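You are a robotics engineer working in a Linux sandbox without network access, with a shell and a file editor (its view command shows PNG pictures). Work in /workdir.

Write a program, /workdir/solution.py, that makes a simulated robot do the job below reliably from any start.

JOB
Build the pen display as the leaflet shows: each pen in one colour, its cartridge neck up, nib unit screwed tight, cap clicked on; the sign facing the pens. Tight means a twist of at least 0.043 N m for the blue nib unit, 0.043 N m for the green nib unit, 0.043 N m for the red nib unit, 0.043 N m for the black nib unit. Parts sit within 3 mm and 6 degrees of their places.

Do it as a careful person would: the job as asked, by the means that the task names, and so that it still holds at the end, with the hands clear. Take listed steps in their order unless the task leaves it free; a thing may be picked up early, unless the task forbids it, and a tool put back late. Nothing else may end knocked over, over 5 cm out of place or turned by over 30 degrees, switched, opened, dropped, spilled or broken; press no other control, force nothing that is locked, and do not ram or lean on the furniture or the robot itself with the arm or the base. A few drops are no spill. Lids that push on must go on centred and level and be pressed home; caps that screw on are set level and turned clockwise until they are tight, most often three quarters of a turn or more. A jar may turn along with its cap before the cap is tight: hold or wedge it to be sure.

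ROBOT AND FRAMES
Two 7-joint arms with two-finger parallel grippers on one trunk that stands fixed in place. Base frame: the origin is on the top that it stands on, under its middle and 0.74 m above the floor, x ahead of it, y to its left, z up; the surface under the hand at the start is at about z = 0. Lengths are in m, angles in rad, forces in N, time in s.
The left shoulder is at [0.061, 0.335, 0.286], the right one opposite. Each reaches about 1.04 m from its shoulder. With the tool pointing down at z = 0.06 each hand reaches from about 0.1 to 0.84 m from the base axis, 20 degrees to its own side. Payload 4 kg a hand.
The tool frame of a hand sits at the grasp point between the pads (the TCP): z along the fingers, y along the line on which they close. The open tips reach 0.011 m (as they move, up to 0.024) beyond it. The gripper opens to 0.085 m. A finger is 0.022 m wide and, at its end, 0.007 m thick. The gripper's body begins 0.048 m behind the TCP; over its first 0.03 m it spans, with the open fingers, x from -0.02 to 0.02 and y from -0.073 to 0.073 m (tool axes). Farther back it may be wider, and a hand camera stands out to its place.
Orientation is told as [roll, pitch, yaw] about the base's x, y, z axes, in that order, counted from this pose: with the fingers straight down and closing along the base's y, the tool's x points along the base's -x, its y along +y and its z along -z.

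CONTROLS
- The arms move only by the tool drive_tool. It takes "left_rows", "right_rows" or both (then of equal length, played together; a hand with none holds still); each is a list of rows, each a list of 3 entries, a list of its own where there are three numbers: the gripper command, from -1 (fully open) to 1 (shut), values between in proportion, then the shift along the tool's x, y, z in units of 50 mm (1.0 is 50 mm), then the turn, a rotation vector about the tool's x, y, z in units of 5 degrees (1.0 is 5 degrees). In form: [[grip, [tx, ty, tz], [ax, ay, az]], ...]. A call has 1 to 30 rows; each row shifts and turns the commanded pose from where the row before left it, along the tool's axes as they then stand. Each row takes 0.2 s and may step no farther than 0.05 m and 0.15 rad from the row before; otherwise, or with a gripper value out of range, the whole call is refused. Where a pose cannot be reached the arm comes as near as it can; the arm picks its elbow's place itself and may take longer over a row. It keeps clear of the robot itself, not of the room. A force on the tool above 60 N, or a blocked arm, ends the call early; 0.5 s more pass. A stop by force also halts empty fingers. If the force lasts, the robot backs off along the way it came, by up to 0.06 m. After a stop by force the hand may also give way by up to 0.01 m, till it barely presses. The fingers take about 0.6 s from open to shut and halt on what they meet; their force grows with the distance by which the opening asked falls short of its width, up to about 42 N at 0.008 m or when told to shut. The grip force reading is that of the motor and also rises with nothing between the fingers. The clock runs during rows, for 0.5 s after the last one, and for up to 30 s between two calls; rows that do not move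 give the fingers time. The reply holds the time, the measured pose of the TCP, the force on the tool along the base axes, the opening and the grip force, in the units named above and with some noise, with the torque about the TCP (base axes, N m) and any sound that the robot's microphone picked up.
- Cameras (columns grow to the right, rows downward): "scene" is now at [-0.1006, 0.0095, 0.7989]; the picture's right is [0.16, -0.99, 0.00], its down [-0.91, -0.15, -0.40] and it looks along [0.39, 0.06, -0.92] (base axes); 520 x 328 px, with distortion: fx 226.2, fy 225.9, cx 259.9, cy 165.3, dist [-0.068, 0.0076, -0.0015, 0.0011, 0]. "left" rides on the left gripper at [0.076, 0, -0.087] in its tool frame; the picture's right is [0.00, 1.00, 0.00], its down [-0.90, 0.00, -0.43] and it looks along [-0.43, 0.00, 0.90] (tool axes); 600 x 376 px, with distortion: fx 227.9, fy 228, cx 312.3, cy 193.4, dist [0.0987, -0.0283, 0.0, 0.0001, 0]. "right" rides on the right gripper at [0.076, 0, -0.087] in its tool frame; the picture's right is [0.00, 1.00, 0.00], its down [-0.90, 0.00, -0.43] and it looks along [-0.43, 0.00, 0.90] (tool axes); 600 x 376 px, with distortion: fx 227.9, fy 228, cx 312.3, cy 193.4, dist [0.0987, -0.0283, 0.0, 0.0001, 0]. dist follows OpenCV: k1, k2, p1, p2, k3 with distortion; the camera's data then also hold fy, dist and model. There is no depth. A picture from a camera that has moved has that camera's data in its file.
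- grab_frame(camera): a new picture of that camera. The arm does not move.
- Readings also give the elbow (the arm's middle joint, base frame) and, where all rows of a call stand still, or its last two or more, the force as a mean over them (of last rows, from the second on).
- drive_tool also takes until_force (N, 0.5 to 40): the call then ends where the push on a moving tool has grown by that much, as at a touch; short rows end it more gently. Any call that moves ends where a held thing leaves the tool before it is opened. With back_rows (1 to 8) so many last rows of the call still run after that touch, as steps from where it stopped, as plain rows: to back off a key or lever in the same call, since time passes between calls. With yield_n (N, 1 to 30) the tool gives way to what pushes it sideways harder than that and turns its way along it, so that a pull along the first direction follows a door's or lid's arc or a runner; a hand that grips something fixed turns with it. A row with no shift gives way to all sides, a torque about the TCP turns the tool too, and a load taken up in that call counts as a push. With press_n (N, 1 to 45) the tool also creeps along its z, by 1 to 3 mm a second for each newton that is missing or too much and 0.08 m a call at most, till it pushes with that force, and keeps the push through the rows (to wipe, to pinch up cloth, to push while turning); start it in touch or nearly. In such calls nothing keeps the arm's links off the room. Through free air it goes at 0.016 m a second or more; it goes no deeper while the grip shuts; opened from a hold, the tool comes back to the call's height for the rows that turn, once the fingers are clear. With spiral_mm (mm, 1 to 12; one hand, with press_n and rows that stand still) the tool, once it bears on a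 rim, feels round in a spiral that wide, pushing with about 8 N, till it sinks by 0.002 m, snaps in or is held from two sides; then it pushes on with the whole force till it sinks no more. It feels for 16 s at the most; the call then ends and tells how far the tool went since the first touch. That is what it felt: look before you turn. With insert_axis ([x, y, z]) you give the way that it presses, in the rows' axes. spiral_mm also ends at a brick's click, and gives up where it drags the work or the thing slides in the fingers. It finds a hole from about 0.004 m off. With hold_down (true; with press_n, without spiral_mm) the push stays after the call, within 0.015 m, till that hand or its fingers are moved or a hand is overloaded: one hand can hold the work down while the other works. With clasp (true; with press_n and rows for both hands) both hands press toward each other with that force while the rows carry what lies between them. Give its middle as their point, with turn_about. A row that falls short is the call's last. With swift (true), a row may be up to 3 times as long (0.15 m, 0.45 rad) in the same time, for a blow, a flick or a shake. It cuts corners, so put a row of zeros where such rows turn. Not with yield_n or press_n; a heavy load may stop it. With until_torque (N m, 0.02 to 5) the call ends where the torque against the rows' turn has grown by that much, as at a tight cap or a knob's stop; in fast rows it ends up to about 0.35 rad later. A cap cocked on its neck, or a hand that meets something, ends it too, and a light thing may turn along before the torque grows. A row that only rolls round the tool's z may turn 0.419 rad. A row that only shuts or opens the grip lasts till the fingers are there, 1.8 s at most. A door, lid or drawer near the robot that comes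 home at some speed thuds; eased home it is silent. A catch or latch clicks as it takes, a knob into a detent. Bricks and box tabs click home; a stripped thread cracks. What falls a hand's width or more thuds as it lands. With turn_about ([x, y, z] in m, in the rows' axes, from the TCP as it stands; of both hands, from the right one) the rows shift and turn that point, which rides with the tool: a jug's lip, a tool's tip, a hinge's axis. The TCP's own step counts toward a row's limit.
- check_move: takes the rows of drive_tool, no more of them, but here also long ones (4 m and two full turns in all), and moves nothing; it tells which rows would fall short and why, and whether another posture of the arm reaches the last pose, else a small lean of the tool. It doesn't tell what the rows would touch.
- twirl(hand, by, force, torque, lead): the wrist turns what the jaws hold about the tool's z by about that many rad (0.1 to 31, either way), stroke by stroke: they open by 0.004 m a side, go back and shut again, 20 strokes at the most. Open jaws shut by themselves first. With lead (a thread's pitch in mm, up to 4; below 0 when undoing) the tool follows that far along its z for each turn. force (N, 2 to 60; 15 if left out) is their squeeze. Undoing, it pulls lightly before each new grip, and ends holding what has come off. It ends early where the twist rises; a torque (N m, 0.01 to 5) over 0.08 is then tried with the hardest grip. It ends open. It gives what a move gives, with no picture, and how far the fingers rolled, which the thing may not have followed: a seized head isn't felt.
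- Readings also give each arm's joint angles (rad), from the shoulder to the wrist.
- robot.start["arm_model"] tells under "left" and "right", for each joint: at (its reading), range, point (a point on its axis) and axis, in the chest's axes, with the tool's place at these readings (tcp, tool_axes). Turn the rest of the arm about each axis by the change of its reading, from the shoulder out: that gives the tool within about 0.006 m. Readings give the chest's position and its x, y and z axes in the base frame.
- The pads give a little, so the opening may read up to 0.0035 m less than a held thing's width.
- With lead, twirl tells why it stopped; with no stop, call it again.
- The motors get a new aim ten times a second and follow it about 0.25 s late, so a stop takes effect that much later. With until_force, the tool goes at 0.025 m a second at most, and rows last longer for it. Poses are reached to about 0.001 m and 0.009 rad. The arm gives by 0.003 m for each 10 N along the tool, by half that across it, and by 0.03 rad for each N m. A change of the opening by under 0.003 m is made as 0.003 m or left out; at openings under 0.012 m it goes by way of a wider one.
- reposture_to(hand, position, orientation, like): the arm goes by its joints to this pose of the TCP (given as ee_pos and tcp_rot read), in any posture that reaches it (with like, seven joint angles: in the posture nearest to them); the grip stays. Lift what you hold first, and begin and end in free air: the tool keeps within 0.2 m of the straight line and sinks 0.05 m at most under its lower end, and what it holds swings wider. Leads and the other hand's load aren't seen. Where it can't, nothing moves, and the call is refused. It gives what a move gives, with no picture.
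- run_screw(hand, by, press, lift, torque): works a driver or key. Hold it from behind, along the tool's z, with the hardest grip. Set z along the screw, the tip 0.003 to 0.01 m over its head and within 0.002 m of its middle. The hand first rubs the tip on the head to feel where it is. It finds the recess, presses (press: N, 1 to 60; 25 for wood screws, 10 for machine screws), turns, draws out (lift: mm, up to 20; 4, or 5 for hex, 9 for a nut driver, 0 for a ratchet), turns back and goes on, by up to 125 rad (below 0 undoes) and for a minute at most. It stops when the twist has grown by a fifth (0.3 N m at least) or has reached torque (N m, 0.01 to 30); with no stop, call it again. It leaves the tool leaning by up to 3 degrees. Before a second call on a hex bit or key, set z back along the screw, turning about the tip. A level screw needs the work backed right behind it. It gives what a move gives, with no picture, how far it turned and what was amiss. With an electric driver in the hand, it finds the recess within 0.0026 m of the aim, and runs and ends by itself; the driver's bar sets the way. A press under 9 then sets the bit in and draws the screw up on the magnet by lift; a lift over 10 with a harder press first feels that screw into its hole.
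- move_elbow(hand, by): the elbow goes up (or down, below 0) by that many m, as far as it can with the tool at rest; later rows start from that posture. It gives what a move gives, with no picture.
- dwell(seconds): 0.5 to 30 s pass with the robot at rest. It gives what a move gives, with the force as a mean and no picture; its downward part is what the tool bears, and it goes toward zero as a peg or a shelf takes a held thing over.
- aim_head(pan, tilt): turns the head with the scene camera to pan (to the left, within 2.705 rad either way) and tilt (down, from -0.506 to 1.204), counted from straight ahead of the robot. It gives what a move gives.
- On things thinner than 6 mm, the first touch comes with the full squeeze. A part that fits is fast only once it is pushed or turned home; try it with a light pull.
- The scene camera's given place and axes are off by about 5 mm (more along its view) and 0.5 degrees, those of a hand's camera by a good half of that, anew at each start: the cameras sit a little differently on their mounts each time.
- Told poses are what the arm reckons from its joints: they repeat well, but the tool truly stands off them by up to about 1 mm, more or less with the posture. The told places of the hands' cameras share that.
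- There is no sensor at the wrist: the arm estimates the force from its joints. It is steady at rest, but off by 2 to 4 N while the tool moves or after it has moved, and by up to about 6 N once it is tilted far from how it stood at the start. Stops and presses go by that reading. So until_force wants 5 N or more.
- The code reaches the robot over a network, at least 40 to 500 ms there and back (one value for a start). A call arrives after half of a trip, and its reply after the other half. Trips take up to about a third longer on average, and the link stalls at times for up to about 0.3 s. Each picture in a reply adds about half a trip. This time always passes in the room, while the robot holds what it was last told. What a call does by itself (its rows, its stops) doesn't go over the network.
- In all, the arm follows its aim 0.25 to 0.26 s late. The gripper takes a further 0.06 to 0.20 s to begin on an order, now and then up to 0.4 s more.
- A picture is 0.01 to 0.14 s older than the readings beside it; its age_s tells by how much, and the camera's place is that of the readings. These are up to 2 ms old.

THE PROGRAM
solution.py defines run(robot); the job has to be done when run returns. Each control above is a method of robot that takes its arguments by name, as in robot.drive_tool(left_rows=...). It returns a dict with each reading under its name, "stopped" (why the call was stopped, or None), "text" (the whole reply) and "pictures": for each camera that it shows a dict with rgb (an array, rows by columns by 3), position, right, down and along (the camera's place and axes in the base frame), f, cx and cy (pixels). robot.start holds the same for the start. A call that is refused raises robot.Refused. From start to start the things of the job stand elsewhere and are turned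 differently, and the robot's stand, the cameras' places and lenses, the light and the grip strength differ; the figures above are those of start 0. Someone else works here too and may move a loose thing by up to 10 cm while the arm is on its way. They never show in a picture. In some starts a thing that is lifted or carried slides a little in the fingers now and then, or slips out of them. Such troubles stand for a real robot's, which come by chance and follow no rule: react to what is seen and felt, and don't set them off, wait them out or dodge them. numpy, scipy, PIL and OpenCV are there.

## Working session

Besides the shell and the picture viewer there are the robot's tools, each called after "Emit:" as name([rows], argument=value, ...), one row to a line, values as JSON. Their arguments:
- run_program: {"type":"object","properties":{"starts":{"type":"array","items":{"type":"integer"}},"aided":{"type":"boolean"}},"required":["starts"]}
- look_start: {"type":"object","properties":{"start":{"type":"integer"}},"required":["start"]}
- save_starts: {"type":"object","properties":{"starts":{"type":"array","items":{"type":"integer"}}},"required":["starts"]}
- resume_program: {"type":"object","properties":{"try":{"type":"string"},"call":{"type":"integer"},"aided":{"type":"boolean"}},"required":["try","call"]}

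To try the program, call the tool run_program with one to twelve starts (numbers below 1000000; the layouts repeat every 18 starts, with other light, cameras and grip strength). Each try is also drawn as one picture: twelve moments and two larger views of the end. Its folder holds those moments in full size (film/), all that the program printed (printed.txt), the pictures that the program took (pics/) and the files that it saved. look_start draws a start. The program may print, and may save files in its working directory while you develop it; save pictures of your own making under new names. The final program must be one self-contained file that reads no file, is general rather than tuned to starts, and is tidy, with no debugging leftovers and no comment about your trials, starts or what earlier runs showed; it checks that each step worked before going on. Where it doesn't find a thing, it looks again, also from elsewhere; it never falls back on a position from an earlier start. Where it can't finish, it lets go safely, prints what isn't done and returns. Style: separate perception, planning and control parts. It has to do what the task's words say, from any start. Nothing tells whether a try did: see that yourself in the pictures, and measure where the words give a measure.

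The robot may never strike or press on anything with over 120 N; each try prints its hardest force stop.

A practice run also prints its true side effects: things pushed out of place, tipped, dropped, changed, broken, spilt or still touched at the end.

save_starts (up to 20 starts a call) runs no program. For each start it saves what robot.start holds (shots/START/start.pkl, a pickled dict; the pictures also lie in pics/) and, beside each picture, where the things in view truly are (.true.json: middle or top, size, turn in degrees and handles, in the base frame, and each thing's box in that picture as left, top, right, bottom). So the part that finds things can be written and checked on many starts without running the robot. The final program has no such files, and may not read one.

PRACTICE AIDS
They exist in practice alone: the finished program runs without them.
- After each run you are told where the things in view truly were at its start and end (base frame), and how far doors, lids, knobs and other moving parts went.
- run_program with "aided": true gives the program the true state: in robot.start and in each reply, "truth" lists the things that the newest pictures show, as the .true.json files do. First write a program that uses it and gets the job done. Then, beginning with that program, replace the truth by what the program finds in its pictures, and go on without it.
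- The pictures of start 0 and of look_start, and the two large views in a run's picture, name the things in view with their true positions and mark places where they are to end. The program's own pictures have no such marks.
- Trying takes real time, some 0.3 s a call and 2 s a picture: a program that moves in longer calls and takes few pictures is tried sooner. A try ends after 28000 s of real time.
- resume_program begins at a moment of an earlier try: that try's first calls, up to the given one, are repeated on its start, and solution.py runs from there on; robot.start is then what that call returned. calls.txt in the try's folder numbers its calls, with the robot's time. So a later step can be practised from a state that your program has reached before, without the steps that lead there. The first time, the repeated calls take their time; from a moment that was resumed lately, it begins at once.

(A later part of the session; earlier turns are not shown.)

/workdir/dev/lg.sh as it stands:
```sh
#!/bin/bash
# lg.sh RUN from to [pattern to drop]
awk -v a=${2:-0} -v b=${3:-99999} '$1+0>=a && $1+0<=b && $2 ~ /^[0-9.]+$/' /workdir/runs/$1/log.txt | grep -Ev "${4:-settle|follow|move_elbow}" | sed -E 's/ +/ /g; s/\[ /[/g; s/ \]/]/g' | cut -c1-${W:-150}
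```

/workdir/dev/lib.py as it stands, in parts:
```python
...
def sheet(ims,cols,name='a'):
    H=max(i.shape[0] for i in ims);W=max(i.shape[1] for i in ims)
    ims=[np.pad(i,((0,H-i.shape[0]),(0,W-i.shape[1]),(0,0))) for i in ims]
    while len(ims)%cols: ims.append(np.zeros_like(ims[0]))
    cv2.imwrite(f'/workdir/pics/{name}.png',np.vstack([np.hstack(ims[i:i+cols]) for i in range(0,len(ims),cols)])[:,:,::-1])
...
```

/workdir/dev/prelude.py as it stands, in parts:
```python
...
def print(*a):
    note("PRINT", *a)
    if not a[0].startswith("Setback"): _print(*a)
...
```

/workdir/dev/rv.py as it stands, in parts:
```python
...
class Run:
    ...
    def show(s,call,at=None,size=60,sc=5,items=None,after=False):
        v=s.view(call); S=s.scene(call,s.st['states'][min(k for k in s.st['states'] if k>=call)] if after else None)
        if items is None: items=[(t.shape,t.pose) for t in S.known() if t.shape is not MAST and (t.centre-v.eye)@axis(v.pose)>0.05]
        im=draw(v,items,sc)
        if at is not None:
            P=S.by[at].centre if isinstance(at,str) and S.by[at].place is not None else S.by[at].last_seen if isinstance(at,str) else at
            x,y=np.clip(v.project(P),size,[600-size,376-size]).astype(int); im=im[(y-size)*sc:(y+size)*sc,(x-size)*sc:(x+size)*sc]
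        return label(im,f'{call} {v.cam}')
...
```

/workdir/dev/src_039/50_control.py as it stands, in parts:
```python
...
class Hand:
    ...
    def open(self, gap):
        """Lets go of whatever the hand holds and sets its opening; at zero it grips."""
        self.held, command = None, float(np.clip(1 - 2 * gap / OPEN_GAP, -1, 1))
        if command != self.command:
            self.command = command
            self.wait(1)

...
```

```bash
cd /workdir; cat dev/src/28_scene.py; grep -n "black nib" runs/039_start220/log.txt | head -20 | cut -c1-170
```

```text
FACING_ROBOT = np.arange(-130, -49, 2) * DEG
LEAST_MATCH = {STAND: 0.36, LEAFLET: 0.38, RACK: 0.45, BOARD: 0.4, TRAY: 0.12}
ANY_HEIGHT, IN_HOLE = slack(8, 4, 0.3, 3), slack(0.6, 0.2, 0.4, 1)


class Scene:
    """What is known of the things on the table. A part that the stand carries is in its place in the display."""

    def __init__(self):
        self.stand, self.leaflet, self.rack, self.board, self.tray = self.furniture = [
            Thing('stand', STAND), Thing('leaflet', LEAFLET), Thing('rack', RACK), Thing('peg board', BOARD),
            Thing('tray', TRAY)]
        self.parts = [Thing(f'{colour} {kind.name}', kind.shape(colour), kind=kind, colour=colour)
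                      for kind in LEAFLET_STEPS for colour in kind.colours]
        self.sign = self.part(SIGN, *SIGN.colours)
        self.things = self.furniture + self.parts + [Thing('mast', MAST, np.eye(4))]
        self.delivered = set()                              # the parts that were ever brought to their seats
        self.doubts = {part: [] for part in self.parts}     # where each part was sought in vain

    def known(self, *besides):
        return [thing for thing in self.things if thing.place is not None and thing not in besides]

    def loose(self):
        """The parts that are known to lie or stand about."""
        return [part for part in self.parts if part.place is not None and part.carrier is None]

    def part(self, kind, colour):
        return next(part for part in self.parts if part.kind is kind and part.colour == colour)

    def seat(self, part):
        """Where a part belongs. A pen is built up on its barrel, as that stands in its hole."""
        if part.kind in (CARTRIDGE, NIB, CAP):
            barrel = self.part(BARREL, part.colour)
            foot = barrel.pose if barrel.carrier is self.stand else self.seat(barrel)
            return foot @ shift(Z * (part.kind.seat - STAND_FLOOR))
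        if part.kind is SIGN:
            return self.stand.pose @ shift(SIGN_SLOT + STAND_FLOOR * Z) @ turn(-90 * DEG * Z)
        return self.stand.pose @ shift({**PEN_HOLES, **INK_WELLS}[part.colour] + STAND_FLOOR * Z)

    def backward(self, part):
        """Whether a part is the sign, with its print turned the other way than the display asks."""
        return part.kind is SIGN and part.pose[:3, 0] @ self.seat(part)[:3, 0] < 0

    def find_furniture(self, things, views):
        """Looks for pieces of furniture anywhere in the views, or near where they were; True if all are found."""
        options, others = {}, [other for other in self.known(*things) if other in self.furniture]
        for thing in things:
            yaws = np.arange(0, 360, 3) * DEG if thing is self.stand else FACING_ROBOT
            options[thing] = [(pose, score - LEAST_MATCH[thing.shape], None)
                              for pose, score in match_marks(views, thing.shape, yaws, 12)
                              if (thing.place is None or distance(pose, thing.pose) < 0.16)
                              and not any(overlap(thing, pose, other, other.pose) for other in others)]
        found = share_out(options, 0)
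        for thing, (pose, *_) in found.items():
            note('furniture', thing.name, _[0], origin(pose) / MM, yaw_of(pose) / DEG)  # DEV
            thing.put(fit(views, thing.shape, pose, ON_TABLE, self.known(thing))[0])
        return len(found) == len(things)

    def follow(self, thing, views):
        """Corrects the pose of a piece of furniture by new views; False if they don't show it.

        The stand may seem a little higher or lower than it is, which takes up the errors of the arm.
        """
        others, sigmas = self.known(thing), ANY_HEIGHT if thing is self.stand else ON_TABLE
        level, wide, narrow = on_table(thing.pose), (5, 3, 2, 1.5, 1.5), (2, 1.5, 1.5, 1.5)
        ways = [(sigmas, wide)] + {self.stand: [(sigmas, narrow), (ON_TABLE, wide)],
                                   self.board: [(sigmas, (20, 14, 8) + wide)]}.get(thing, [])
        pose, agreeing = max((fit(views, thing.shape, level, give, others, reaches) for give, reaches in ways),
                             key=lambda match: round(match[1], 1) - (abs(origin(match[0])[2]) > 3 * MM))
        if agreeing < 0.5 and self.find_furniture([thing], views):
            pose, agreeing = fit(views, thing.shape, thing.pose, sigmas, others)
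        note('follow', thing.name, agreeing, (origin(pose) - origin(level)) / MM)  # DEV
        if agreeing >= 0.5:
            thing.put(pose)
        return agreeing >= 0.5

    def follow_barrel(self, colour, view):
        """Corrects how a barrel stands in its hole."""
        barrel = self.part(BARREL, colour)
        pose, agreeing = fit([view], barrel.shape, self.seat(barrel), IN_HOLE, self.known(barrel), (2.5, 1.5, 1.5))
        note('barrel', agreeing, (transform(pose, 0.086 * Z) - transform(self.seat(barrel), 0.086 * Z)) / MM)  # DEV
        barrel.put(pose if agreeing > 0.5 else self.seat(barrel), self.stand)

    def calibrate(self, mount, views):
        """Calibrates a camera on the stand, as seen from near and from afar; False unless enough views agree."""
        others = self.known(self.stand)
        for reaches in ((10, 8, 6, 4, 2.5, 1.5, 1.5), (4, 2.5, 1.5, 1.5)):
            expected, sightings = on_table(self.stand.pose), {}
            for view in views:
                if view.mount is mount and view.sees(transform(expected, STAND.edges[0]), others).mean() > 0.55:
                    seen, agreeing = fit([view], STAND, expected, slack(8, 6, 0.4, 3), others, reaches)
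                    if agreeing > 0.7:
                        sightings[view] = sighting(view, seen, expected, others)
            correction, pose, agreeing = reconcile(mount, expected, sightings)
            note('calibrate', len(sightings), agreeing, origin(correction) / MM, rotation_of(correction) / DEG)  # DEV
            if agreeing < 4:
                return False
            mount.correction, mount.calibrated = correction, True
            self.stand.put(pose)
        return True

    def usual_places(self, part):
        """The poses in which such a part is kept, or was last put, each with what carries it there."""
        on_rack = {SIGN: [shift(RACK_SLOT + RACK_FLOOR * Z) @ turn(side * 90 * DEG * Z) for side in (-1, 1)],
                   BARREL: [shift(hole + RACK_FLOOR * Z) for hole in ROWS[0]],
                   CARTRIDGE: [shift(hole + RACK_FLOOR * Z) for hole in ROWS[1]]}
        places = [(self.rack.pose @ place, self.rack) for place in on_rack.get(part.kind, ())]
        if part.kind is CAP:
            places += [(self.board.pose @ shift(peg + BOARD_TOP * Z), None) for row in ROWS for peg in row]
        if part in self.delivered:
            places.append((self.seat(part), self.stand))
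        return places

    def usual_matches(self, part, views, others, leaning):
        """How well the views show a part in each of its usual places, leaning too if asked: pose, score and carrier."""
        for pose, carrier in self.usual_places(part):
            near = views_of_spot(views, transform(pose, part.kind.length * Z), others, 8 * MM)
            if len(near) > 1 and not any(overlap(part, pose, other, other.pose) for other in others
                                         if other.kind and other.carrier is not self.stand):
                yield *weighed(near, part, pose, STANDING, others, (3, 2, 1.5)), carrier
                if leaning and part.kind is SIGN:
                    yield *match_in_slot(near, part, pose, others), carrier
                elif leaning and carrier is self.rack:
                    yield *match_leaning(near, part, pose, others), carrier

    def credible(self, part, pose, score, carrier=None):
        """A match, marked down where the part is unlikely to be and where print or a hole would mimic it."""
        centre = transform(pose, part.shape.centre)
        printed = self.leaflet.clearance(centre[None])[0] < centre[2] / 2
        hole = not carrier and axis(pose)[2] > 0.9 and self.stand.clearance(origin(pose)[None] - 5 * MM * Z)[0] < 0
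        in_vain = sum(np.linalg.norm(centre - place) < 12 * MM for place in self.doubts[part])
        far = part.last_seen is not None and np.linalg.norm((centre - part.last_seen)[:2]) > 0.14
        unlikely = not carrier and (far or len(self.doubts[part]) > 2)
        return pose, score - 0.06 * in_vain - 0.13 * unlikely - 0.3 * (printed or hole), carrier

    def doubt(self, part):
        """Forgets where a part is, and notes that it wasn't to be had there."""
        self.doubts[part].append(part.centre)
        part.lose()

    def find_racked(self, views):
        """Tells what stands where in the rack. Colours are told apart best by sharing out the holes among them all."""
        for kind in (SIGN, BARREL, CARTRIDGE):
            options = {part: list(self.usual_matches(part, views, self.known(), False))
                       for part in self.parts if part.kind is kind}
            for part, (pose, _, carrier) in share_out(options, FAINT / 2).items():
                note('found', part.name, _, part_error(part, pose))  # DEV
                part.put(pose, carrier)

    def find(self, parts, views):
        """Looks for parts in their usual places and all over. Black comes last: shadows mimic it."""
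        for part in parts:
            part.lose()
        for colour in (*INKS, *SIGN.colours, *PENS):
            others = self.known()
            options = {part: [self.credible(part, *match) for match in self.usual_matches(part, views, others, True)]
                       for part in parts if part.colour == colour}
            found = share_out(options, FAINT)
            for spot in self.spots(views, colour) if options and colour not in SIGN.colours else ():
                if len(found) == len(options) and min(match[1] for match in found.values()) > CLEAR:
                    break
                near = views_of_spot(views, spot, others)
                for part, matches in options.items() if len(near) > 1 else ():
                    matches.append(self.credible(part, *match_part(near, part, spot, others)))
                found = share_out(options, FAINT)
            for part, (pose, score, carrier) in found.items():
                note('found', part.name, score, part_error(part, pose))  # DEV
                part.put(pose, carrier, score > DISTINCT)

    def spots(self, views, colour):
        """Where parts of a colour may be. Black ones are also sought by their gold bands."""
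        if colour != 'black':
            return colour_spots(views, colour, self.known(), 8)
        black, gold = (colour_spots(views, name, self.known(), 16) for name in ('black', 'gold'))
        return np.vstack([black[:6], gold[:6], black[6:]])

    def confirm(self, part, views):
        """Corrects the pose of a part by near views; forgets it and gives False if the last one doesn't show it.

        A part in the rack or the stand counts as there while that is: seen from above, glints hide its colour.
        A single view can't tell depth, so it only serves to refine a pose.
        """
        others = self.known(part)
        if holder := part.carrier:
            pose, score = fit(views, part.shape, part.pose, STANDING, others)
            there = fit(views, holder.shape, holder.pose, ON_TABLE, self.known(holder), (1.5,))[1] > 0.7
            note('confirm', part.name, there, part_error(part, pose))  # DEV
        else:
            pose, score = (match_part(views, part, part.centre, others) if len(views) > 1 else
                           weighed(views, part, part.pose, LYING, others, (4, 2.5, 1.5)))
            centre = transform(pose, part.shape.centre)
            moved = np.linalg.norm(centre - part.centre) > 6 * MM
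            if moved and len(views) > 1:
                pose, score = max((pose, score), match_part(views, part, centre, others), key=lambda match: match[1])
            shown = evidence(views[-1:], part.shape, pose, others, 0.3) > 0.15
            there = shown and score > (DISTINCT if moved else FAINT)
            note('confirm', part.name, len(views), score, there, part_error(part, pose))  # DEV
        if there:
            part.put(pose, part.carrier, score > DISTINCT)
        else:
            self.doubt(part)
        return there

    def review(self, centre, views, besides, radius=0.09):
        """Brings up to date what lies around a place that the views show."""
        for thing in (self.stand, self.rack, self.board):
            if thing.place is not None and thing.clearance(centre[None])[0] < radius / 2:
                self.follow(thing, views)
        moved = []
        for part in self.loose():
            others = self.known(part)
            if part is not besides and np.linalg.norm(part.centre - centre) < radius:
                clear = [view for view in views if view.sees(part.centre[None], others)[0]]
                if len(clear) >= min(len(views), 2) and weighed(clear, part, part.pose, LYING, others)[1] < 0.2:
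                    moved.append(part)
        self.find(moved, views)

    def identify(self, part, view, score):
        """The part that a hand holds. If it looks more like another of its kind, the two exchange what is known."""
        hand = part.carrier
        for other in self.parts:
            if other.kind is part.kind and other.colour in PENS and other.carrier not in (hand, self.stand):
                guess = replace(other, place=part.place, carrier=hand)
                place, better = fit_held(view, hand.pose, guess, IN_FINGERS, SLIPS[:1])
                if better > score + 0.2 and colour_lead([view], other, hand.pose @ place, ()) > 0:
                    part.place, part.carrier, part.last_seen = other.place, other.carrier, other.last_seen
                    other.put(hand.pose @ place, hand)
                    return other
        return part

    def heed_print(self, views):
        """Corrects which way the sign faces, if the views show its print on what was taken for its back."""
        sign = self.sign
        note('print', print_lead(views, sign, sign.pose, self.known(sign)))  # DEV
        if print_lead(views, sign, sign.pose, self.known(sign)) < -0.05:
            sign.place = sign.place @ turn(Z * np.pi)

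    def shows_seated(self, part, views):
        """Whether the views show a part at its seat, where it may lean a little."""
        others = self.known(part)
        for lean in (0, 2.5, -2.5):
            start = self.seat(part) @ turn(Y * lean * DEG)
            pose = fit(views, part.shape, start, LEANING_IN_SEAT, others, (6, 4, 2.5, 1.5, 1.5))[0]
            note('seated', part.name, evidence(views, part.shape, pose, others, 0.25), origin(inverse(self.seat(part)) @ pose) / MM, angle_between(axis(pose), Z) / DEG)  # DEV
            if evidence(views, part.shape, pose, others, 0.25) > FAINT:
                return True
        return False


IN_FINGERS = np.array([3 * MM, 0.5 * MM, 3 * MM, 0.4 * DEG, 8 * DEG, 0.5 * DEG])
ACROSS_FINGERS = np.array([0.5 * MM, 2 * MM, 1 * MM, 4 * DEG, 0.5 * DEG, 0.5 * DEG])
PADS = 15 * MM * Z
# The ways in which a part may have slid, swung or been taken end for end, each with a cost; the likeliest first.
SLIPS = sorted([(abs(x) / 200 + abs(z) / 300 + abs(pitch) / 400, np.array([x * MM, 0, z * MM, 0, pitch * DEG, 0]))
                for x in (0, 5, -5) for z in (0, 5, -5, 10, -10, 16) for pitch in (0, 6, -6, 12, -12, 20, -20, 30, -30)]
               + [(0.12, np.array([x * MM, 0, 0, 0, np.pi, 0])) for x in range(-24, 25, 6)], key=lambda slip: slip[0])


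def centred(place, kind):
    """A place in the fingers as their grip makes it: midway between the pads and, unless clearly askew, along them."""
    along = axis(place) if abs(axis(place)[1]) > 2.5 * DEG and not kind.flats else axis(place) * [1, 0, 1]
    length = (PADS - origin(place)) @ axis(place)
    pads = (origin(place) + length * axis(place)) * [1, 0, 1]
    return pose_along(pads - length * unit(along), along, place[:3, 0])


def fit_held(view, tool, part, sigmas, slips=SLIPS):
    """A part's place in the fingers and its score, from a view and the tool's pose. Slips are tried at their cost."""
    best = (part.place, -1.0)
    for cost, slip in slips:
        if best[1] > 0.65 - cost:
            break
        start = nudged(part.place, PADS, slip)
        place, agreeing = fit([view], part.shape, start, sigmas, (), (6, 4, 2.5, 1.5, 1.5), [tool])
        whole = evidence([view], part.shape, tool @ place, least_seen=0.15)
        ends = evidence([view], part.shape, tool @ place, least_seen=0.02, crosswise=0.6)
        score = agreeing ** 2 if part.kind is SIGN else (whole + ends) / 2
        best = max(best, (place, score - cost), key=lambda match: match[1])
    return best


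def confirm_held(part, view):
    """Corrects a part's sideways place in the fingers by the hand's own camera; False if it seems to have slid."""
    tool = part.carrier.pose
    place = fit([view], part.shape, part.place, IN_FINGERS * [1, 2, 0.2, 3, 1, 1], (), (5, 3, 2, 1.5), [tool])[0]
    seen, expected = (view.project(transform(pose, part.shape.pieces[0].bottom)) for pose in (tool @ place, part.pose))
    across_end = seen[seen[:, 1].argmin()] + [[0, 1.5], [0, -1.5]]
    end = max(-np.diff(sample(view.likeness(material), across_end))[0] for material in part.shape.materials[:2])
    note('own view', softened(end), (seen - expected).mean(0), place_change(part.place, place))  # DEV
    if np.abs((seen - expected).mean(0)).max() > 3 or part.colour in PENS and softened(end) < 0.2:
        return False
    part.place = shift((origin(place) - origin(part.place)) * Y) @ part.place
    return True
41: 152  222.0 found black nib unit 0.28 at [ 456.93 -343.47    8.64] tilt 89
511:1194 1908.1 == black nib unit 1
521:1214 1966.4 == black nib unit 2
522:1221 1979.4 == black nib unit 3
525:1231 1996.7 confirm black nib unit 2 0.08 False at [ 468.28 -340.73   24.77] tilt 0
529:1251 2023.9 PRINT Setback: the black nib unit was not where it had been seen.
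530:1251 2023.9 == black nib unit 4
534:1269 2049.3 found black nib unit 0.28 at [ 269.46 -476.39   18.69] tilt 100
554:1337 2146.1 == black nib unit 5
559:1359 2211.0 PRINT Setback: no way was found to take hold of the black nib unit.
560:1359 2211.0 == black nib unit 6
565:1379 2242.8 found black nib unit 0.26 at [ 417.85 -400.13   10.56] tilt 87
588:1450 2348.4 == black nib unit 7
592:1463 2373.4 confirm black nib unit 2 0.16 False at [ 417.35 -402.18   11.48] tilt 86
595:1482 2398.5 found black nib unit 0.36 at [ 358.56 -584.84    7.18] tilt 100
596:1482 2398.5 PRINT Setback: the black nib unit was not where it had been seen.
597:1482 2398.5 == black nib unit 8
599:1492 2419.3 confirm black nib unit 2 0.52 True at [ 357.53 -585.34    6.25] tilt 102
600:1493 2419.3 take black nib unit right 11.48 2.58 10.45 28.40
606:1500 2430.1 == black nib unit 9
```

```bash
cd /workdir; cat dev/src/52_eyes.py; cat dev/src/24_parts.py
```

```text
# What the hands keep clear of while they don't know where things are, and the places at which they look.
UNSEEN = Thing('whatever stands on the table', Shape([box((0, 800), (-800, 800), (0, 115), 'grey')]), np.eye(4))
OVERVIEW = {'left': ((0.34, 0.4), (0.34, 0.2), (0.34, 0.2), (0.3, 0), (0.3, 0)),
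            'right': ((0.3, -0.45), (0.3, -0.25), (0.46, -0.45), (0.34, -0.25), (0.3, -0.05), (0.3, -0.05))}
AHEAD = {'left': (0.25, 0.05), 'right': (-0.15, -0.45)}
OVER_STAND = np.array([(0.04, 0, 0), (-0.04, 0, 0), (0, 0.03, 0), (0, -0.03, 0)])
AROUND_BOARD = np.c_[[(0.11, 0.07), (0.11, -0.07), (0, -0.09), (-0.11, -0.07), (-0.11, 0.07), (0, 0.09)], np.zeros(6)]
SWEEP = np.mgrid[0.17:0.4:0.21, -0.5:0.51:0.2].reshape(2, -1).T


class Lookout:
    """Moves the hands about the table and looks through their cameras, to keep the scene up to date."""

    def __init__(self, robot):
        readings = dict(robot.start)
        self.hands = self.left, self.right = [Hand(robot, readings, name) for name in ('left', 'right')]
        self.left.other, self.right.other = self.right, self.left
        self.scene, self.board_home = Scene(), None

    def reach(self, hand, goal, then=()):
        """Takes a hand past all things to a pose from which it can go on to some more; False if there is no way.

        As long as it isn't known where the sign stands, the hand stays above its height everywhere.
        """
        return hand.travel(goal, self.scene.known(hand.held) + [UNSEEN] * (self.scene.sign.place is None), then)

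    def park(self, hand):
        """Takes a hand out of the other's way."""
        if distance(hand.pose, hand.parking) > 0.03 and not self.reach(hand, hand.parking):
            hand.withdraw(0.05)
            if not self.reach(hand, hand.parking):
                hand.go_home()
                self.reach(hand, hand.parking)
        if not hand.held:
            hand.open(OPEN_GAP)

    def regroup(self):
        """Parks both hands and takes the strain out of the arms' postures."""
        for hand in sorted(self.hands, key=lambda hand: bool(hand.held)):
            self.park(hand)
            if distance(hand.pose, hand.parking) < 0.03:
                hand.reposture(hand.parking)

    def look(self, hand, targets, height, seen_from=()):
        """Views of places from a height above them, each from another side; those out of reach are left out."""
        self.park(hand.other)
        views, sides = [], list(seen_from)
        for target in targets:
            target = np.r_[target, 0][:3]
            eyes = [target + side for side in sides[-3:]]
            options = outlooks(hand, target, self.scene.known(hand.held), height, eyes)
            if any(self.reach(hand, tool) for tool in options[:16]):
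                views.append(hand.view())
                sides.append(views[-1].eye - target)
        return views

    def nearest_hand(self, place):
        """The empty hand that can best look at a place."""
        over = shift(np.r_[place[:2], 0.2])
        return min(self.hands, key=lambda hand: bool(hand.held) - hand.side * place[1] + distance(hand.pose, over) / 5)

    def survey(self, aside):
        """Finds the furniture, calibrates both cameras on the stand and finds the parts.

        The viewpoints are shifted so far aside from the usual ones.
        """
        scene, views = self.scene, []
        for thing in scene.parts + scene.furniture:
            thing.lose()
        for hand in self.hands:
            hand.line(shift([0.38, origin(hand.pose)[1], 0.36]) @ shift(-origin(hand.pose)) @ hand.pose, 0.045)
        for hand in self.hands:
            views += self.look(hand, np.add(OVERVIEW[hand.name], aside), 0.34)
            for y in np.add(AHEAD[hand.name], aside):
                if self.reach(hand, looking([0.4, y, 0.42], [0.48, y, 0], X)):
                    views.append(hand.view())
        if not scene.find_furniture([scene.stand, scene.leaflet], views):
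            raise Setback('the stand and the leaflet were not both seen')
        for hand in (self.right, self.left):
            for _ in range(3):
                views += self.look(hand, transform(scene.stand.pose, OVER_STAND), 0.23)
                scene.find_furniture([scene.stand], views[-2:])
                if scene.calibrate(hand.mount, views):
                    break
        scene.leaflet.lose()
        if not scene.find_furniture([scene.leaflet, scene.rack, scene.board], views):
            raise Setback('the leaflet, the rack and the peg board were not all seen')
        scene.find_furniture([scene.tray], views)
        views += self.look(self.left, [scene.rack.centre + aside * Y] * 3, 0.23)
        scene.follow(scene.rack, views[-3:])
        scene.find_racked(views)
        if scene.sign.place is None:
            raise Setback('the sign was not seen in the rack')
        scene.heed_print(views)
        close = self.look(self.right, transform(scene.board.pose, AROUND_BOARD), 0.21)
        for thing in (scene.stand, scene.board, scene.tray):
            if thing.place is not None:
                scene.follow(thing, close)
        scene.find([part for part in scene.parts if part.place is None], views + close)
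        self.board_home = scene.board.pose

    def recover_stand(self):
        """Looks for the stand after it wasn't seen where it had been."""
        stand = self.scene.stand
        self.scene.follow(stand, self.look(self.nearest_hand(stand.centre), [stand.centre] * 2, 0.3))

    def look_around(self, place):
        """Looks at a bit of the table from several sides, for the parts that are missing or have moved."""
        views, nearest, height = [], self.nearest_hand(place), 0.27 if self.scene.sign.place is None else 0.23
        for hand in (nearest, nearest.other):
            if len(views) < 3 and not hand.held:
                hand.open(OPEN_GAP)
                views += self.look(hand, np.add(place[:2], [(0, 0), (0, 0.04), (0, -0.04), (0, 0)]), height)
        if views:
            self.scene.review(np.r_[place[:2], 0], views, None, 0.15)
            self.scene.find([part for part in self.scene.parts if part.place is None], views)

    def search(self, part):
        """Looks for a part where it was last seen, then all over the table; False if it isn't found."""
        places = [*SWEEP, *(thing.centre[:2] for thing in (self.scene.stand, self.scene.rack, self.scene.board))]
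        if part.last_seen is not None:
            places = sorted([part.last_seen[:2], *places], key=lambda place: np.linalg.norm(place - part.last_seen[:2]))
        for place in places:
            self.look_around(place)
            if part.place is not None:
                return True
        part.last_seen, self.scene.doubts[part] = None, []
        return False

    def look_across(self, hand):
        """Measures with the other camera, looking across the fingers, how a part sits in a hand; gives the view."""
        part, viewer = hand.held, hand.other
        self.park(viewer)
        if not self.reach(hand, showing(hand)):
            raise Setback(f'the {part.name} could not be held out')
        target = transform(part.pose, Z * min(part.kind.top_grip, part.kind.length * 0.8) / 2)
        eyes = [target + unit([0, -hand.side, 1]) * (part.shape.high[1] + away) for away in (0.16, 0.18, 0.21)]
        if not any(self.reach(viewer, looking(eye, target, top)) for eye in eyes for top in (X, X + Z)):
            raise Setback(f'the {part.name} could not be looked at')
        view = viewer.view()
        if part.kind is SIGN:
            self.scene.heed_print([view])
        place, score = fit_held(view, hand.pose, part, IN_FINGERS)
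        note('inspect', part.name, score, place_change(part.place, place), part_error(part, hand.pose @ place))  # DEV
        if score < CLEAR and (held := self.scene.identify(part, view, score)) is not part:
            hand.held = held
            raise Setback(f'the {held.name} was taken for the {part.name}')
        if score > (DISTINCT if distance(place, part.place) > 6 * MM else FAINT):
            part.place = centred(place, part.kind)
        elif part.kind is not SIGN:
            raise Setback(f'the {part.name} was not made out in the fingers')
        return view

    def inspect(self, hand):
        """Measures how a part sits upright in a hand, looking across the fingers and then along them.

        In the second view the fingers centre the part, so it shows by how much the two arms disagree.
        """
        part, first, tool = hand.held, self.look_across(hand), hand.pose
        if part.kind is SIGN or not self.reach(hand, tool @ turn(-Z * np.sign(tool[2, 1]) * 90 * DEG)):
            return
        seen, score = fit_held(hand.other.view(), hand.pose, part, ACROSS_FINGERS, SLIPS[:1])
        place = centred(seen, part.kind)
        note('inspect2', score, place_change(place, seen), place_change(part.place, place))  # DEV
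        if score > FAINT and distance(seen, place) < 3 * MM:
            part.place, disagreement = place, shift(origin(hand.pose @ seen) - origin(hand.pose @ place))
            part.place = centred(fit_held(first, disagreement @ tool, part, IN_FINGERS, SLIPS[:1])[0], part.kind)


def evidence(views, shape, pose, others=(), least_seen=0.5, crosswise=0.0):
    """How clearly the pictures show a shape's edges at a pose, each with the right colour inside; up to 1.

    Edges count only if they run so far crosswise to its axis, from 0 for any to 1 for square.
    """
    total, weight, whole = 0.0, 0.0, 1e-6
    for view in views:
        eye = transform(inverse(pose), view.eye)
        pixel = np.linalg.norm(eye - shape.centre) / view.focal[0]
        points, across, inner, outer = shape.outline(eye, 0.7 * pixel)
        seen = view.sees(transform(pose, points), others) & (np.abs(across[:, 2]) >= crosswise)
        pixels = view.project(transform(pose, [points - 1.2 * pixel * across, points + 1.2 * pixel * across]))
        for material in set(inner):
            for beyond in set(outer[inner == material]):
                group = (inner == material) & (outer == beyond)
                inside, outside = sample(view.likeness(material), pixels[:, group & seen])
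                size = np.sqrt(group.sum())
                total += softened(inside - outside).sum() / size
                weight, whole = weight + len(inside) / size, whole + size
    return float(total / max(weight, least_seen * whole))


def resemblance(views, kind, colour, ends, axes, reach):
    """A quick estimate of the evidence for a part in many placements, given by their lower ends and axes."""
    def step(material, inside, outside):
        inner, outer = sample(view.likeness(material or colour), view.project(np.array([inside, outside])))
        return softened(inner - outer)

    def surface(height, angle, margin=0.0):
        radius = np.maximum(kind.radius(height) + margin, 0)
        return ends + height * axes + radius * (np.cos(angle) * front + np.sin(angle) * side)

    total = 0
    for view in views:
        toward = view.eye - ends - kind.length / 2 * axes
        side = unit(np.cross(axes, toward))
        front = np.cross(side, axes)
        gap = max(reach, 1.1 * np.linalg.norm(toward[0]) / view.focal[0])
        rising = np.sum(toward * axes, axis=1, keepdims=True) > 0
        score, weight = 0, 0
        for low, high, _, _, material in kind.profile:
            heights = (low + midpoints(high - low, 9) * (high - low))[:, None, None] * MM
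            sides = np.array([step(material, surface(heights, angle, -gap), surface(heights, angle, gap))
                              for angle in (-np.pi / 2, np.pi / 2)])
            share = np.sqrt(high - low) * (2 if material and colour == 'black' else 1)
            score, weight = score + share * (sides.mean((0, 1)) + sides.min(0).mean(0)) / 2, weight + share
            if material:
                angles = np.array([-0.9, 0, 0.9])[:, None, None]
                inside = surface((low + high) / 2 * MM, angles)
                for height in (low * MM - gap, high * MM + gap):
                    if 0 < height < kind.length:
                        steps = step(material, inside, surface(height, angles))
                        score, weight = score + 2.5 * (steps.mean(0) + steps.min(0)), weight + 5
        for height, sign, material in ((0, -1, kind.profile[0][4]), (kind.length - 1e-5, 1, kind.profile[-1][4])):
            rim = np.array([surface(height, angle + np.pi * (rising == (sign > 0))) for angle in (-0.7, 0, 0.7)])
            outward = sign * gap * unit(np.cross(toward, side))
            score, weight = score + 3 * step(material, rim - outward, rim + outward).mean(0), weight + 3
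        total = total + score / weight
    return total / len(views)


def colour_spots(views, colour, others, count=8):
    """The places low over the table where the pictures agree on a small patch of a colour, the clearest first."""
    heights = np.array([7, 14, 21, 28, 35, 44, 56]) * MM
    totals, weights = [0] * len(heights), [0.4] * len(heights)
    for view in views:
        for layer, height in enumerate(heights):
            pixels = view.project(map_points(height))
            seen, level = sample(view.open_mask, pixels), sample(view.likeness(colour), pixels)
            level = cv2.GaussianBlur(np.where(seen, np.maximum(level, 0.15 * level), 2), (0, 0), 0.8)
            patches = cv2.morphologyEx(level, cv2.MORPH_TOPHAT, np.ones((15, 15)))
            totals[layer], weights[layer] = totals[layer] + seen * np.minimum(patches, 0.6), weights[layer] + seen
    maps = np.array([cv2.GaussianBlur(total / weight, (0, 0), 1.5) for total, weight in zip(totals, weights)])
    cells = np.argwhere((maps == ndimage.maximum_filter(maps, (11, 9, 9))) & (maps > 0.04))
    spots = np.c_[MAP_X[cells[:, 1]], MAP_Y[cells[:, 2]], heights[cells[:, 0]]][np.argsort(-maps[tuple(cells.T)])]
    for thing in others:
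        spots = spots[thing.clearance(spots) > (-6 * MM if thing.shape is BOARD else 4 * MM if thing.kind else 1 * MM)]
    return spots[:count]


def views_of_spot(views, spot, others, radius=0.02):
    """The nearest few views that show a place and its surroundings."""
    around = spot + np.array([0 * X, X, -X, Y, -Y]) * radius
    clear = [view for view in views if view.sees(around).all() and view.sees(spot[None], others, 0)[0]]
    return sorted(clear, key=lambda view: np.linalg.norm(view.eye - spot))[:5]


def directions(tilts, yaws):
    """Unit vectors at these angles from the vertical and around it."""
    return np.stack(np.broadcast_arrays(np.sin(tilts) * np.cos(yaws), np.sin(tilts) * np.sin(yaws), np.cos(tilts)), -1)


class Ground:
    """The heights of the table and of the furniture on it around a spot."""

    def __init__(self, spot, things):
        self.corner = spot[:2] - 0.08
        cells = np.stack(np.meshgrid(np.arange(80), np.arange(80)), -1).reshape(-1, 2)
        points, eye = np.c_[self.corner + cells * 2 * MM, np.zeros(len(cells))], spot * [1, 1, 0] + 10 * Z
        shares = [thing.shape.cast(*(transform(inverse(thing.pose), p) for p in (eye, points)))[1]
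                  for thing in things if thing.shape in (STAND, RACK, BOARD)]
        self.heights = np.float32(10 * (1 - np.min(shares + [np.ones(len(cells))], axis=0))).reshape(80, 80)

    def lowest(self, kind, places, tilts, yaws):
        """The height of a part's middle where it is let down, at each of these places and in these directions."""
        along, down = directions(tilts, yaws), directions(tilts + np.pi / 2, yaws)
        heights = np.unique(np.r_[np.linspace(0, kind.length, 6), [section[1] * MM for section in kind.profile]] - 1e-5)
        rims = np.array([(height - kind.length / 2) * along + kind.radius(height) * down for height in heights])
        return (sample(self.heights, (places + rims[..., :2] - self.corner) / (2 * MM)) - rims[..., 2]).max(0)

    def resting(self, kind, places, yaws):
        """The tilt at which a part comes to lie at each place, and the height of its middle."""
        tilts = np.arange(63, 127, 4.5) * DEG
        heights = self.lowest(kind, places, tilts[:, None], yaws)
        return tilts[heights.argmin(0)], heights.min(0)


def guesses(kind, spot, ground, random):
    """Placements to begin a search with, lying, upright and leaning: rows of x, y, yaw, tilt and lift."""
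    yaws, along, across = np.mgrid[0:2 * np.pi:10 * DEG, -0.4:0.41:0.07, -3:4].reshape(3, -1)
    places = spot[:2] + (along * kind.length * np.array([np.cos(yaws), np.sin(yaws)])
                         + across * 3.3 * MM * np.array([-np.sin(yaws), np.cos(yaws)])).T
    lying = np.c_[places, yaws, ground.resting(kind, places, yaws)[0], 0 * yaws]
    upright = np.mgrid[-7:8, -7:8, 0:3, :1, :1].reshape(5, -1).T * [2.5 * MM, 2.5 * MM, 120 * DEG, 0, 0]
    upright[:, :2] += spot[:2]
    leaning = random.permutation(lying)[:400] + random.normal(0, [0, 0, 0, 30 * DEG, 6 * MM], (400, 5))
    return np.vstack([lying, upright, leaning])


def placements(views, kind, colour, spot, ground):
    """A few different poses of a part near a spot, with their scores, from a random search that favours rest."""
    random = np.random.default_rng(0)
    tries = guesses(kind, spot, ground, random)
    rounds = ((2, 3.5, 24), (1.6, 2.7, 16), (1.2, 2, 10), (0.8, 1.6, 6), (0.5, 1.3, 4), (0, 1.2, 4))
    for spread, reach, families in rounds:
        places, yaws, tilts, lifts = tries[:, :2], tries[:, 2], tries[:, 3], np.abs(tries[:, 4])
        axes, heights = directions(tilts, yaws), ground.lowest(kind, places, tilts, yaws) + lifts
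        ends = np.c_[places, heights] - kind.length / 2 * axes
        unrest = np.minimum(np.abs(heights - ground.resting(kind, places, yaws)[1]), lifts + 0.03 * np.abs(tilts))
        scores = resemblance(views, kind, colour, ends, axes, reach * MM) - 0.15 * np.tanh(unrest / (8 * MM))
        left, best = np.argsort(-scores), []
        while len(left) and len(best) < families:
            best.append(left[0])
            apart = [np.linalg.norm(end[left] - end[left[0]], axis=1) for end in (ends, ends + kind.length * axes)]
            left = left[np.maximum(*apart) > 6 * MM]
        best = list(dict.fromkeys(best + [np.argmax(scores - np.abs(tilts))]))
        if scores[best[0]] < 0.1:
            break
        children = np.repeat(tries[best], 400 // len(best), axis=0)
        noise = random.normal(0, spread, children.shape) * [MM, MM, 3 * DEG, 1.5 * DEG, 0.4 * MM]
        tries = np.vstack([tries[best], children + noise])
    return [(pose_along(ends[i], axes[i], heading(yaws[i] + np.pi / 2)), float(scores[i])) for i in best]


LYING, STANDING = slack(2, 1, 4, 6), slack(2, 0.7, 0.3, 1)
LEANING_IN_HOLE, LEANING_IN_SEAT = slack(2, 1, 3, 6), slack(2, 1, 3, 1)
FAINT, DISTINCT, CLEAR = 0.25, 0.4, 0.5     # scores at which a part counts as seen, ever more surely


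def colour_lead(views, part, pose, others):
    """By how much the middle of a pen part looks more like its own colour than like that of any other pen."""
    heights = [low + share * (high - low) for low, high, *_, material in part.kind.profile if not material
               for share in midpoints(high - low, 3)]
    points = transform(pose, np.outer(heights, Z) * MM)
    seen = np.vstack([sample(view.image, view.project(points[view.sees(points, others, 0)])) for view in views])
    if not len(seen):
        return 0.0
    leads = {colour: 0.06 if colour == 'black' else np.percentile(likeness(seen, colour), 65) for colour in PENS}
    return leads.pop(part.colour) - max(leads.values())


def print_lead(views, sign, pose, others):
    """How much the sign's front looks like its print, and its back doesn't."""
    points, leads = transform(pose, np.mgrid[:1, -30:31:20, 50:96:15].reshape(3, -1).T * MM), [0.0]
    for view in views:
        facing = unit(view.eye - points.mean(0)) @ pose[:3, 0]
        seen = sample(view.likeness(sign.colour), view.project(points[view.sees(points, others, 0)]))
        leads += list(np.sign(facing) * (seen - 0.25)) if abs(facing) > 0.2 else []
    return np.mean(leads)


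def weighed(views, part, pose, sigmas, others, reaches=(2, 1.5)):
    """A pose of a part fitted to the pictures, and a score up to 1 for how clearly it is seen there."""
    pose = fit(views, part.shape, pose, sigmas, others, reaches)[0]
    lead = 0 if part.kind is BOTTLE else (print_lead if part.kind is SIGN else colour_lead)(views, part, pose, others)
    doubt = lead * (2 if part.kind in (BARREL, CARTRIDGE) else 5)
    return pose, float(evidence(views, part.shape, pose, others) * np.clip(1 + doubt, 0.4, 1))


def match_part(views, part, spot, others):
    """The best pose for a loose part near a spot, and its score."""
    options = placements(views, part.kind, part.colour, spot, Ground(spot, others))
    matches = [(options[0][0], 0.0)]
    for pose, rough in options:
        upright = axis(pose)[2] > np.cos(12 * DEG)
        if rough > max(0.1, options[0][1] - (0.3 if upright else 0.15)):
            start = shift(origin(pose) + (axis(pose) - Z) * part.kind.length / 2) if upright else pose
            pose, score = weighed(views, part, start, STANDING if upright else LYING, others)
            matches.append((pose, score if upright else min(score + 0.1, 0.7 * score + 0.3 * rough)))
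    return max(matches, key=lambda match: match[1])


def match_leaning(views, part, upright, others):
    """The best pose for a part that leans in a hole of the rack, given how it would stand there, and its score."""
    axes = directions(*np.mgrid[3:22:2, 0:360:10].reshape(2, -1) * DEG)
    ends = origin(upright) + (Z - axes) * (RACK_TOP - RACK_FLOOR) / 2
    best = resemblance(views, part.kind, part.colour, ends, axes, 2 * MM).argmax()
    return max((weighed(views, part, pose_along(ends[best], axes[best], heading(yaw * DEG)), LEANING_IN_HOLE, others)
                for yaw in (0, 20, 40)), key=lambda match: match[1])


def match_in_slot(views, sign, upright, others):
    """The best pose for the sign where it leans in a slot, given how it would stand there, and its score."""
    return max((weighed(views, sign, upright @ turn(Y * lean * DEG), LEANING_IN_SEAT, others, (6, 4, 2.5, 1.5, 1.5))
                for lean in (0, 4, -4)), key=lambda match: match[1])


def overlap(thing, pose, other, other_pose):
    """Whether two parts, or two pieces of furniture, would run through each other at these poses."""
    if thing.kind is None:
        outlines = (np.float32(transform(place, rectangle(*np.c_[shape.low, shape.high][:2].ravel(), 0))[:, :2] / MM)
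                    for shape, place in ((thing.shape, pose), (other.shape, other_pose)))
        return cv2.intersectConvexConvex(*outlines)[0] * MM ** 2 > 0.002
    core = transform(pose, np.outer(np.linspace(0.1, 0.9, 9), thing.kind.length * Z))
    return other.shape.clearance(transform(inverse(other_pose), core)).min() < 1 * MM


def share_out(options, least):
    """The best choice among the matches of several things in which no two overlap and each has a least score."""
    lists = [[(None, least, None)] + sorted(matches, key=lambda match: -match[1])[:4] for matches in options.values()]
    for choice in sorted(itertools.product(*lists), key=lambda choice: -sum(match[1] for match in choice)):
        found = {thing: match for thing, match in zip(options, choice) if match[0] is not None}
        if not any(overlap(a, found[a][0], b, found[b][0]) for a, b in itertools.combinations(found, 2)):
            return found
    return {}
```

```bash
cd /workdir; grep -n "class Thing" -A48 dev/src/10_shapes.py; W=190 dev/lg.sh 039_start217 780 830 | head -40; echo ......;  W=190 dev/lg.sh 039_start217 1595 1760 | head -60
```

```text
 786 1200.7 inspect blue nib unit 0.75 d[0.71 -0.01 1.16] r[-0.09 0.44 0.] at [330.23 17.32 277.19] tilt 45
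 790 1205.2 inspect2 0.72 d[-0. 1.52 0.] r[0. -0. -0.] d[-0.11 -2.13 -0.32] r[4.2 -0.14 -0.01]
 797 1219.3 barrel 0.72 [0.82 0.25 -0.02]
 797 1219.3 hover left [0.48 0.07 0.19]
 797 1219.3 own view 0.69 [-0.74 1.64] d[-1.21 -0.49 -0.05] r[0.81 -2.42 -0.01]
 802 1226.1 lowered blue nib unit [0. 0. 0.] [-0.81 -0.38 4.95]
 804 1228.6 == blue nib unit 6
 808 1231.2 barrel 1.00 [0.68 0.35 -0.]
 808 1231.2 hover left [-0.14 0.62 -0.14]
 815 1256.5 ! left twirl the grip shut on nothing []
 815 1256.5 twirl 0.70 the grip shut on nothing 0.00 [5.62 3.18 11.41]
 816 1257.9 PRINT Setback: the blue nib unit did not come tight.
 816 1257.9 == blue nib unit 7
......
1601 2750.5 found black nib unit 0.54 at [100.45 -225.97 6.1] tilt 100
1601 2750.5 == black nib unit 12
1602 2750.5 ! check right hand would fall short: row 4, 5, 6, 7 (row 4: the arm would meet the robot's body; short by 0.012 m and 0.07 rad; another posture of the arm reaches the last pose)
1603 2750.5 ! check right hand would fall short: row 7, 9, 10, 11 (row 7: the arm would meet the robot's body; short by 0.02 m and 0.122 rad; another posture of the arm reaches the last pose
1617 2787.1 confirm black nib unit 2 0.68 True at [99.81 -225.23 6.15] tilt 100
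1618 2787.1 take black nib unit left 13.89 2.06 2.60 33.20
1624 2796.5 shut 16.90 17.20 [0.6 -0.69 0.09]
1625 2798.0 ! left drive_tool stopped in row 5 (left hand): the held thing left the tool; the commanded pose is now the measured one []
1626 2799.1 PRINT Setback: the black nib unit slipped out of the fingers.
1626 2799.1 == black nib unit 13
1632 2811.0 ! check right hand would fall short: row 7, 8, 9, 10, 11, 12 (row 7: the arm would meet the robot's body; short by 0.043 m and 0.052 rad; another posture of the arm reaches the l
1633 2811.0 ! check right hand would fall short: row 7, 8, 9, 10, 11, 12 (row 7: the arm would meet the robot's body; short by 0.045 m and 0.07 rad; another posture of the arm reaches the la
1634 2811.0 ! check right hand would fall short: row 7, 8, 9, 10, 11, 12, 13, 14 (row 7: the arm would meet the robot's body; short by 0.031 m and 0.052 rad; another posture of the arm reach
1657 2840.2 found black nib unit 0.57 at [91.18 -210.76 6.1] tilt 100
1657 2840.2 == black nib unit 14
1658 2840.2 ! check right hand would fall short: row 4, 5, 6, 7, 8, 9 (row 4: the arm would meet the robot's body; short by 0.021 m and 0.14 rad; another posture of the arm reaches the last 
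1659 2840.2 ! check right hand would fall short: row 7, 8, 9, 10, 11, 12, 13, 14 (row 7: the arm would meet the robot's body; short by 0.016 m and 0.105 rad; another posture of the arm reach
1660 2840.2 ! check right hand would fall short: row 11, 12, 13, 14, 15, 16 (row 11: the arm would meet the robot's body; short by 0.02 m and 0.14 rad; another posture of the arm reaches the
1673 2866.8 ! check left hand would fall short: row 12, 13, 14, 15, 16, 17, 18, 19, 20, 21, 22, 23 (row 12: the arm would meet the robot's body; short by 0.0 m and 0.052 rad; another posture
1674 2866.8 ! check left hand would fall short: row 17, 18, 19, 20, 21, 22, 23, 24, 27, 28 (row 17: the arm would meet the robot's body; short by 0.0 m and 0.087 rad; another posture of the 
1675 2866.8 ! check left hand would fall short: row 19, 20, 21, 22, 23, 24, 25, 27, 28, 29, 30 (row 19: the arm would meet the robot's body; short by 0.0 m and 0.052 rad; another posture of 
1676 2866.8 ! check left hand would fall short: row 12, 13, 14, 15, 16, 17 (row 12: the arm would meet the robot's body; short by 0.001 m and 0.314 rad; another posture of the arm reaches th
1677 2866.8 ! check left hand would fall short: row 12, 13, 14, 15, 16, 17, 18 (row 12: the arm would meet the robot's body; short by 0.0 m and 0.052 rad; another posture of the arm reaches 
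1682 2881.7 confirm black nib unit 2 0.57 True at [90.35 -211.01 6.23] tilt 100
1683 2881.7 take black nib unit left 11.50 4.00 2.05 33.20
1689 2891.0 shut 17.20 17.20 [0.27 -0.37 0.26]
1690 2892.6 == black nib unit 15
1693 2900.7 PRINT Setback: the black nib unit could not be looked at.
1693 2900.7 == black nib unit 16
1695 2903.1 PRINT Setback: the black nib unit could not be looked at.
1695 2903.1 == black nib unit 17
1696 2909.8 ! right reposture_to []
1700 2917.0 ! left reposture_to []
1707 2926.0 inspect black nib unit 0.55 d[1.88 -0.14 -0.34] r[-0.05 1.03 -0.29] at [355.12 4.73 266.56] tilt 79
1719 2943.6 shut 12.00 12.40 [0.27 -0.24 0.15]
1721 2946.3 == black nib unit 18
1731 2958.6 inspect black nib unit 0.70 d[0.1 0.32 0.23] r[0.09 0.13 0.01] at [330.34 -18.3 277.98] tilt 45
1735 2963.2 inspect2 0.40 d[0. -0.22 -0.01] r[1.22 0. 0.01] d[0.43 0. 0.02] r[0. -0.35 -0.]
1743 2973.8 barrel 0.86 [-0.23 0.21 -0.04]
1743 2973.8 hover right [1.99 0.74 -0.63]
1743 2973.8 own view 0.73 [-1.45 -2.] d[1.42 -0.99 0.25] r[1.38 -0.05 0.01]
1748 2980.7 lowered black nib unit [0. 0. 0.] [0.27 -0.36 6.2]
1750 2983.2 == black nib unit 19
1754 2985.4 barrel 0.41 [-0.74 0.86 -0.]
1754 2985.4 hover right [-0.87 -0.48 0.13]
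```

```bash
cd /workdir; export OMP_NUM_THREADS=1 OPENBLAS_NUM_THREADS=1; grep -n "class Thing" -A48 dev/src/*.py | cut -d- -f3- | cut -c1-140; W=170 dev/lg.sh 039_start217 755 1130 'settle|follow|move_elbow|check|reposture' | head -70; python - <<'E'
exec(open('/workdir/dev/rv.py').read().split("if __name__")[0])
r=Run('039_start217')
ks=[k for k in sorted(r.V) if 775<=k<=850]
print(ks)
sheet([r.show(c,'blue nib unit',sc=4,size=55) for c in ks[:8]],4)
E
```

```text
dev/src/20_views.py:8:class Thing:
    """A thing in the room. Its place is its pose on what carries it, if anything does; None while it isn't known."""
    name: str
    shape: Shape
    place: np.ndarray = None
    carrier: object = None
    kind: Kind = None
    colour: str = None
    last_seen: np.ndarray = None

    @property
    def pose(self):
        return self.place if self.carrier is None else self.carrier.pose @ self.place

    def put(self, pose, carrier=None, sure=True):
        """Notes where the thing is and what carries it. A guess doesn't overrule where it was last seen for sure."""
        self.place, self.carrier = pose if carrier is None else inverse(carrier.pose) @ pose, carrier
        if sure or self.last_seen is None:
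            self.last_seen = self.centre

    def lose(self):
        """Notes that it isn't known any more where the thing is."""
        if self.carrier:
            self.last_seen = self.centre
        self.place = self.carrier = None

    @property
    def centre(self):
        return transform(self.pose, self.shape.centre)

    def clearance(self, points):
        return self.shape.clearance(transform(inverse(self.pose), points))

    def hides(self, eye, points, margin):
        """For each point, whether the thing stands between it and the eye."""
        rays, toward = unit(points - eye), self.centre - eye
        near = np.linalg.norm(np.cross(rays, toward), axis=1) < self.shape.radius + margin
        if near.any():
            local = inverse(self.pose)
            near[near] = self.shape.cast(transform(local, eye), transform(local, points[near]), margin)[1] < 1
        return near


COLOURS = {'blue': (57, 80, 142), 'green': (54, 116, 64), 'red': (161, 50, 53), 'purple': (107, 60, 145),
           'orange': (187, 101, 30), 'gold': (170, 125, 45), 'teal': (40, 105, 115), 'wood': (213, 168, 121),
           'black': (55, 52, 50), 'white': (210, 205, 195), 'grey': (150, 150, 150)}


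def balanced(image):
 756 1158.4 shut 16.90 17.20 [0.28 0.17 0.22]
 757 1160.0 == blue nib unit 4
 763 1170.7 inspect blue nib unit 0.69 d[0.63 0.17 -0.97] r[-0. 1.87 -0.15] at [305.23 -0.65 260.] tilt 92
 775 1187.5 shut 12.50 12.40 [0.38 -0.35 0.56]
 777 1190.1 == blue nib unit 5
 786 1200.7 inspect blue nib unit 0.75 d[0.71 -0.01 1.16] r[-0.09 0.44 0.] at [330.23 17.32 277.19] tilt 45
 790 1205.2 inspect2 0.72 d[-0. 1.52 0.] r[0. -0. -0.] d[-0.11 -2.13 -0.32] r[4.2 -0.14 -0.01]
 797 1219.3 barrel 0.72 [0.82 0.25 -0.02]
 797 1219.3 hover left [0.48 0.07 0.19]
 797 1219.3 own view 0.69 [-0.74 1.64] d[-1.21 -0.49 -0.05] r[0.81 -2.42 -0.01]
 802 1226.1 lowered blue nib unit [0. 0. 0.] [-0.81 -0.38 4.95]
 804 1228.6 == blue nib unit 6
 808 1231.2 barrel 1.00 [0.68 0.35 -0.]
 808 1231.2 hover left [-0.14 0.62 -0.14]
 815 1256.5 ! left twirl the grip shut on nothing []
 815 1256.5 twirl 0.70 the grip shut on nothing 0.00 [5.62 3.18 11.41]
 816 1257.9 PRINT Setback: the blue nib unit did not come tight.
 816 1257.9 == blue nib unit 7
 855 1308.0 found blue nib unit 0.69 at [136.29 66.1 36.57] tilt 103
 855 1308.0 == green nib unit 3
 874 1342.4 board right 11.20 [14.04 -14.25 0.] [14.5 -14. 0.1]
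 894 1366.0 found green nib unit 0.62 at [127.25 -239.31 6.32] tilt 103
 894 1366.0 == green nib unit 4
 903 1381.5 confirm green nib unit 2 0.62 True at [127.11 -239.72 5.93] tilt 101
 903 1381.5 PRINT Setback: the green nib unit called for another approach.
 903 1381.5 == black nib unit 1
 920 1415.0 found red cap 0.75 at [282.05 -335.62 15.76] tilt 73
 920 1415.0 found black cap 0.69 at [282.23 -283.56 20.63] tilt 92
 920 1415.0 found black nib unit 0.38 at [135.03 -267.2 6.3] tilt 99
 920 1415.0 PRINT Setback: no way was found to take hold of the black nib unit.
 920 1415.0 == black nib unit 2
 940 1458.8 found black nib unit 0.39 at [176.41 -192.16 20.25] tilt 109
 940 1458.8 PRINT Setback: no way was found to take hold of the black nib unit.
 940 1458.8 == black nib unit 3
 949 1481.7 confirm green cap 2 0.71 True at [172.64 -181.4 22.07] tilt 87
 951 1484.5 take green cap right 7.72 2.05 4.58 34.00
 957 1492.6 shut 17.70 18.00 [0.07 0.34 0.12]
 958 1494.3 == black nib unit 4
 964 1504.7 == black nib unit 5
 973 1517.5 confirm black nib unit 2 0.15 False at [162.47 -194.22 12.23] tilt 81
 990 1535.2 PRINT Setback: the black nib unit was not where it had been seen.
 990 1535.2 == black nib unit 6
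1028 1591.8 found black nib unit 0.27 at [161.34 -37.57 9.23] tilt 90
1028 1591.8 == black nib unit 7
1037 1606.3 confirm black nib unit 2 0.17 False at [162.05 -33.27 7.8] tilt 95
1054 1625.8 PRINT Setback: the black nib unit was not where it had been seen.
1054 1625.8 == black nib unit 8
1130 1729.6 found black nib unit 0.33 at [140.03 63.62 36.83] tilt 99
1130 1729.6 == green nib unit 5
[786, 790, 797, 808, 822, 826, 830, 834, 839, 845]
```

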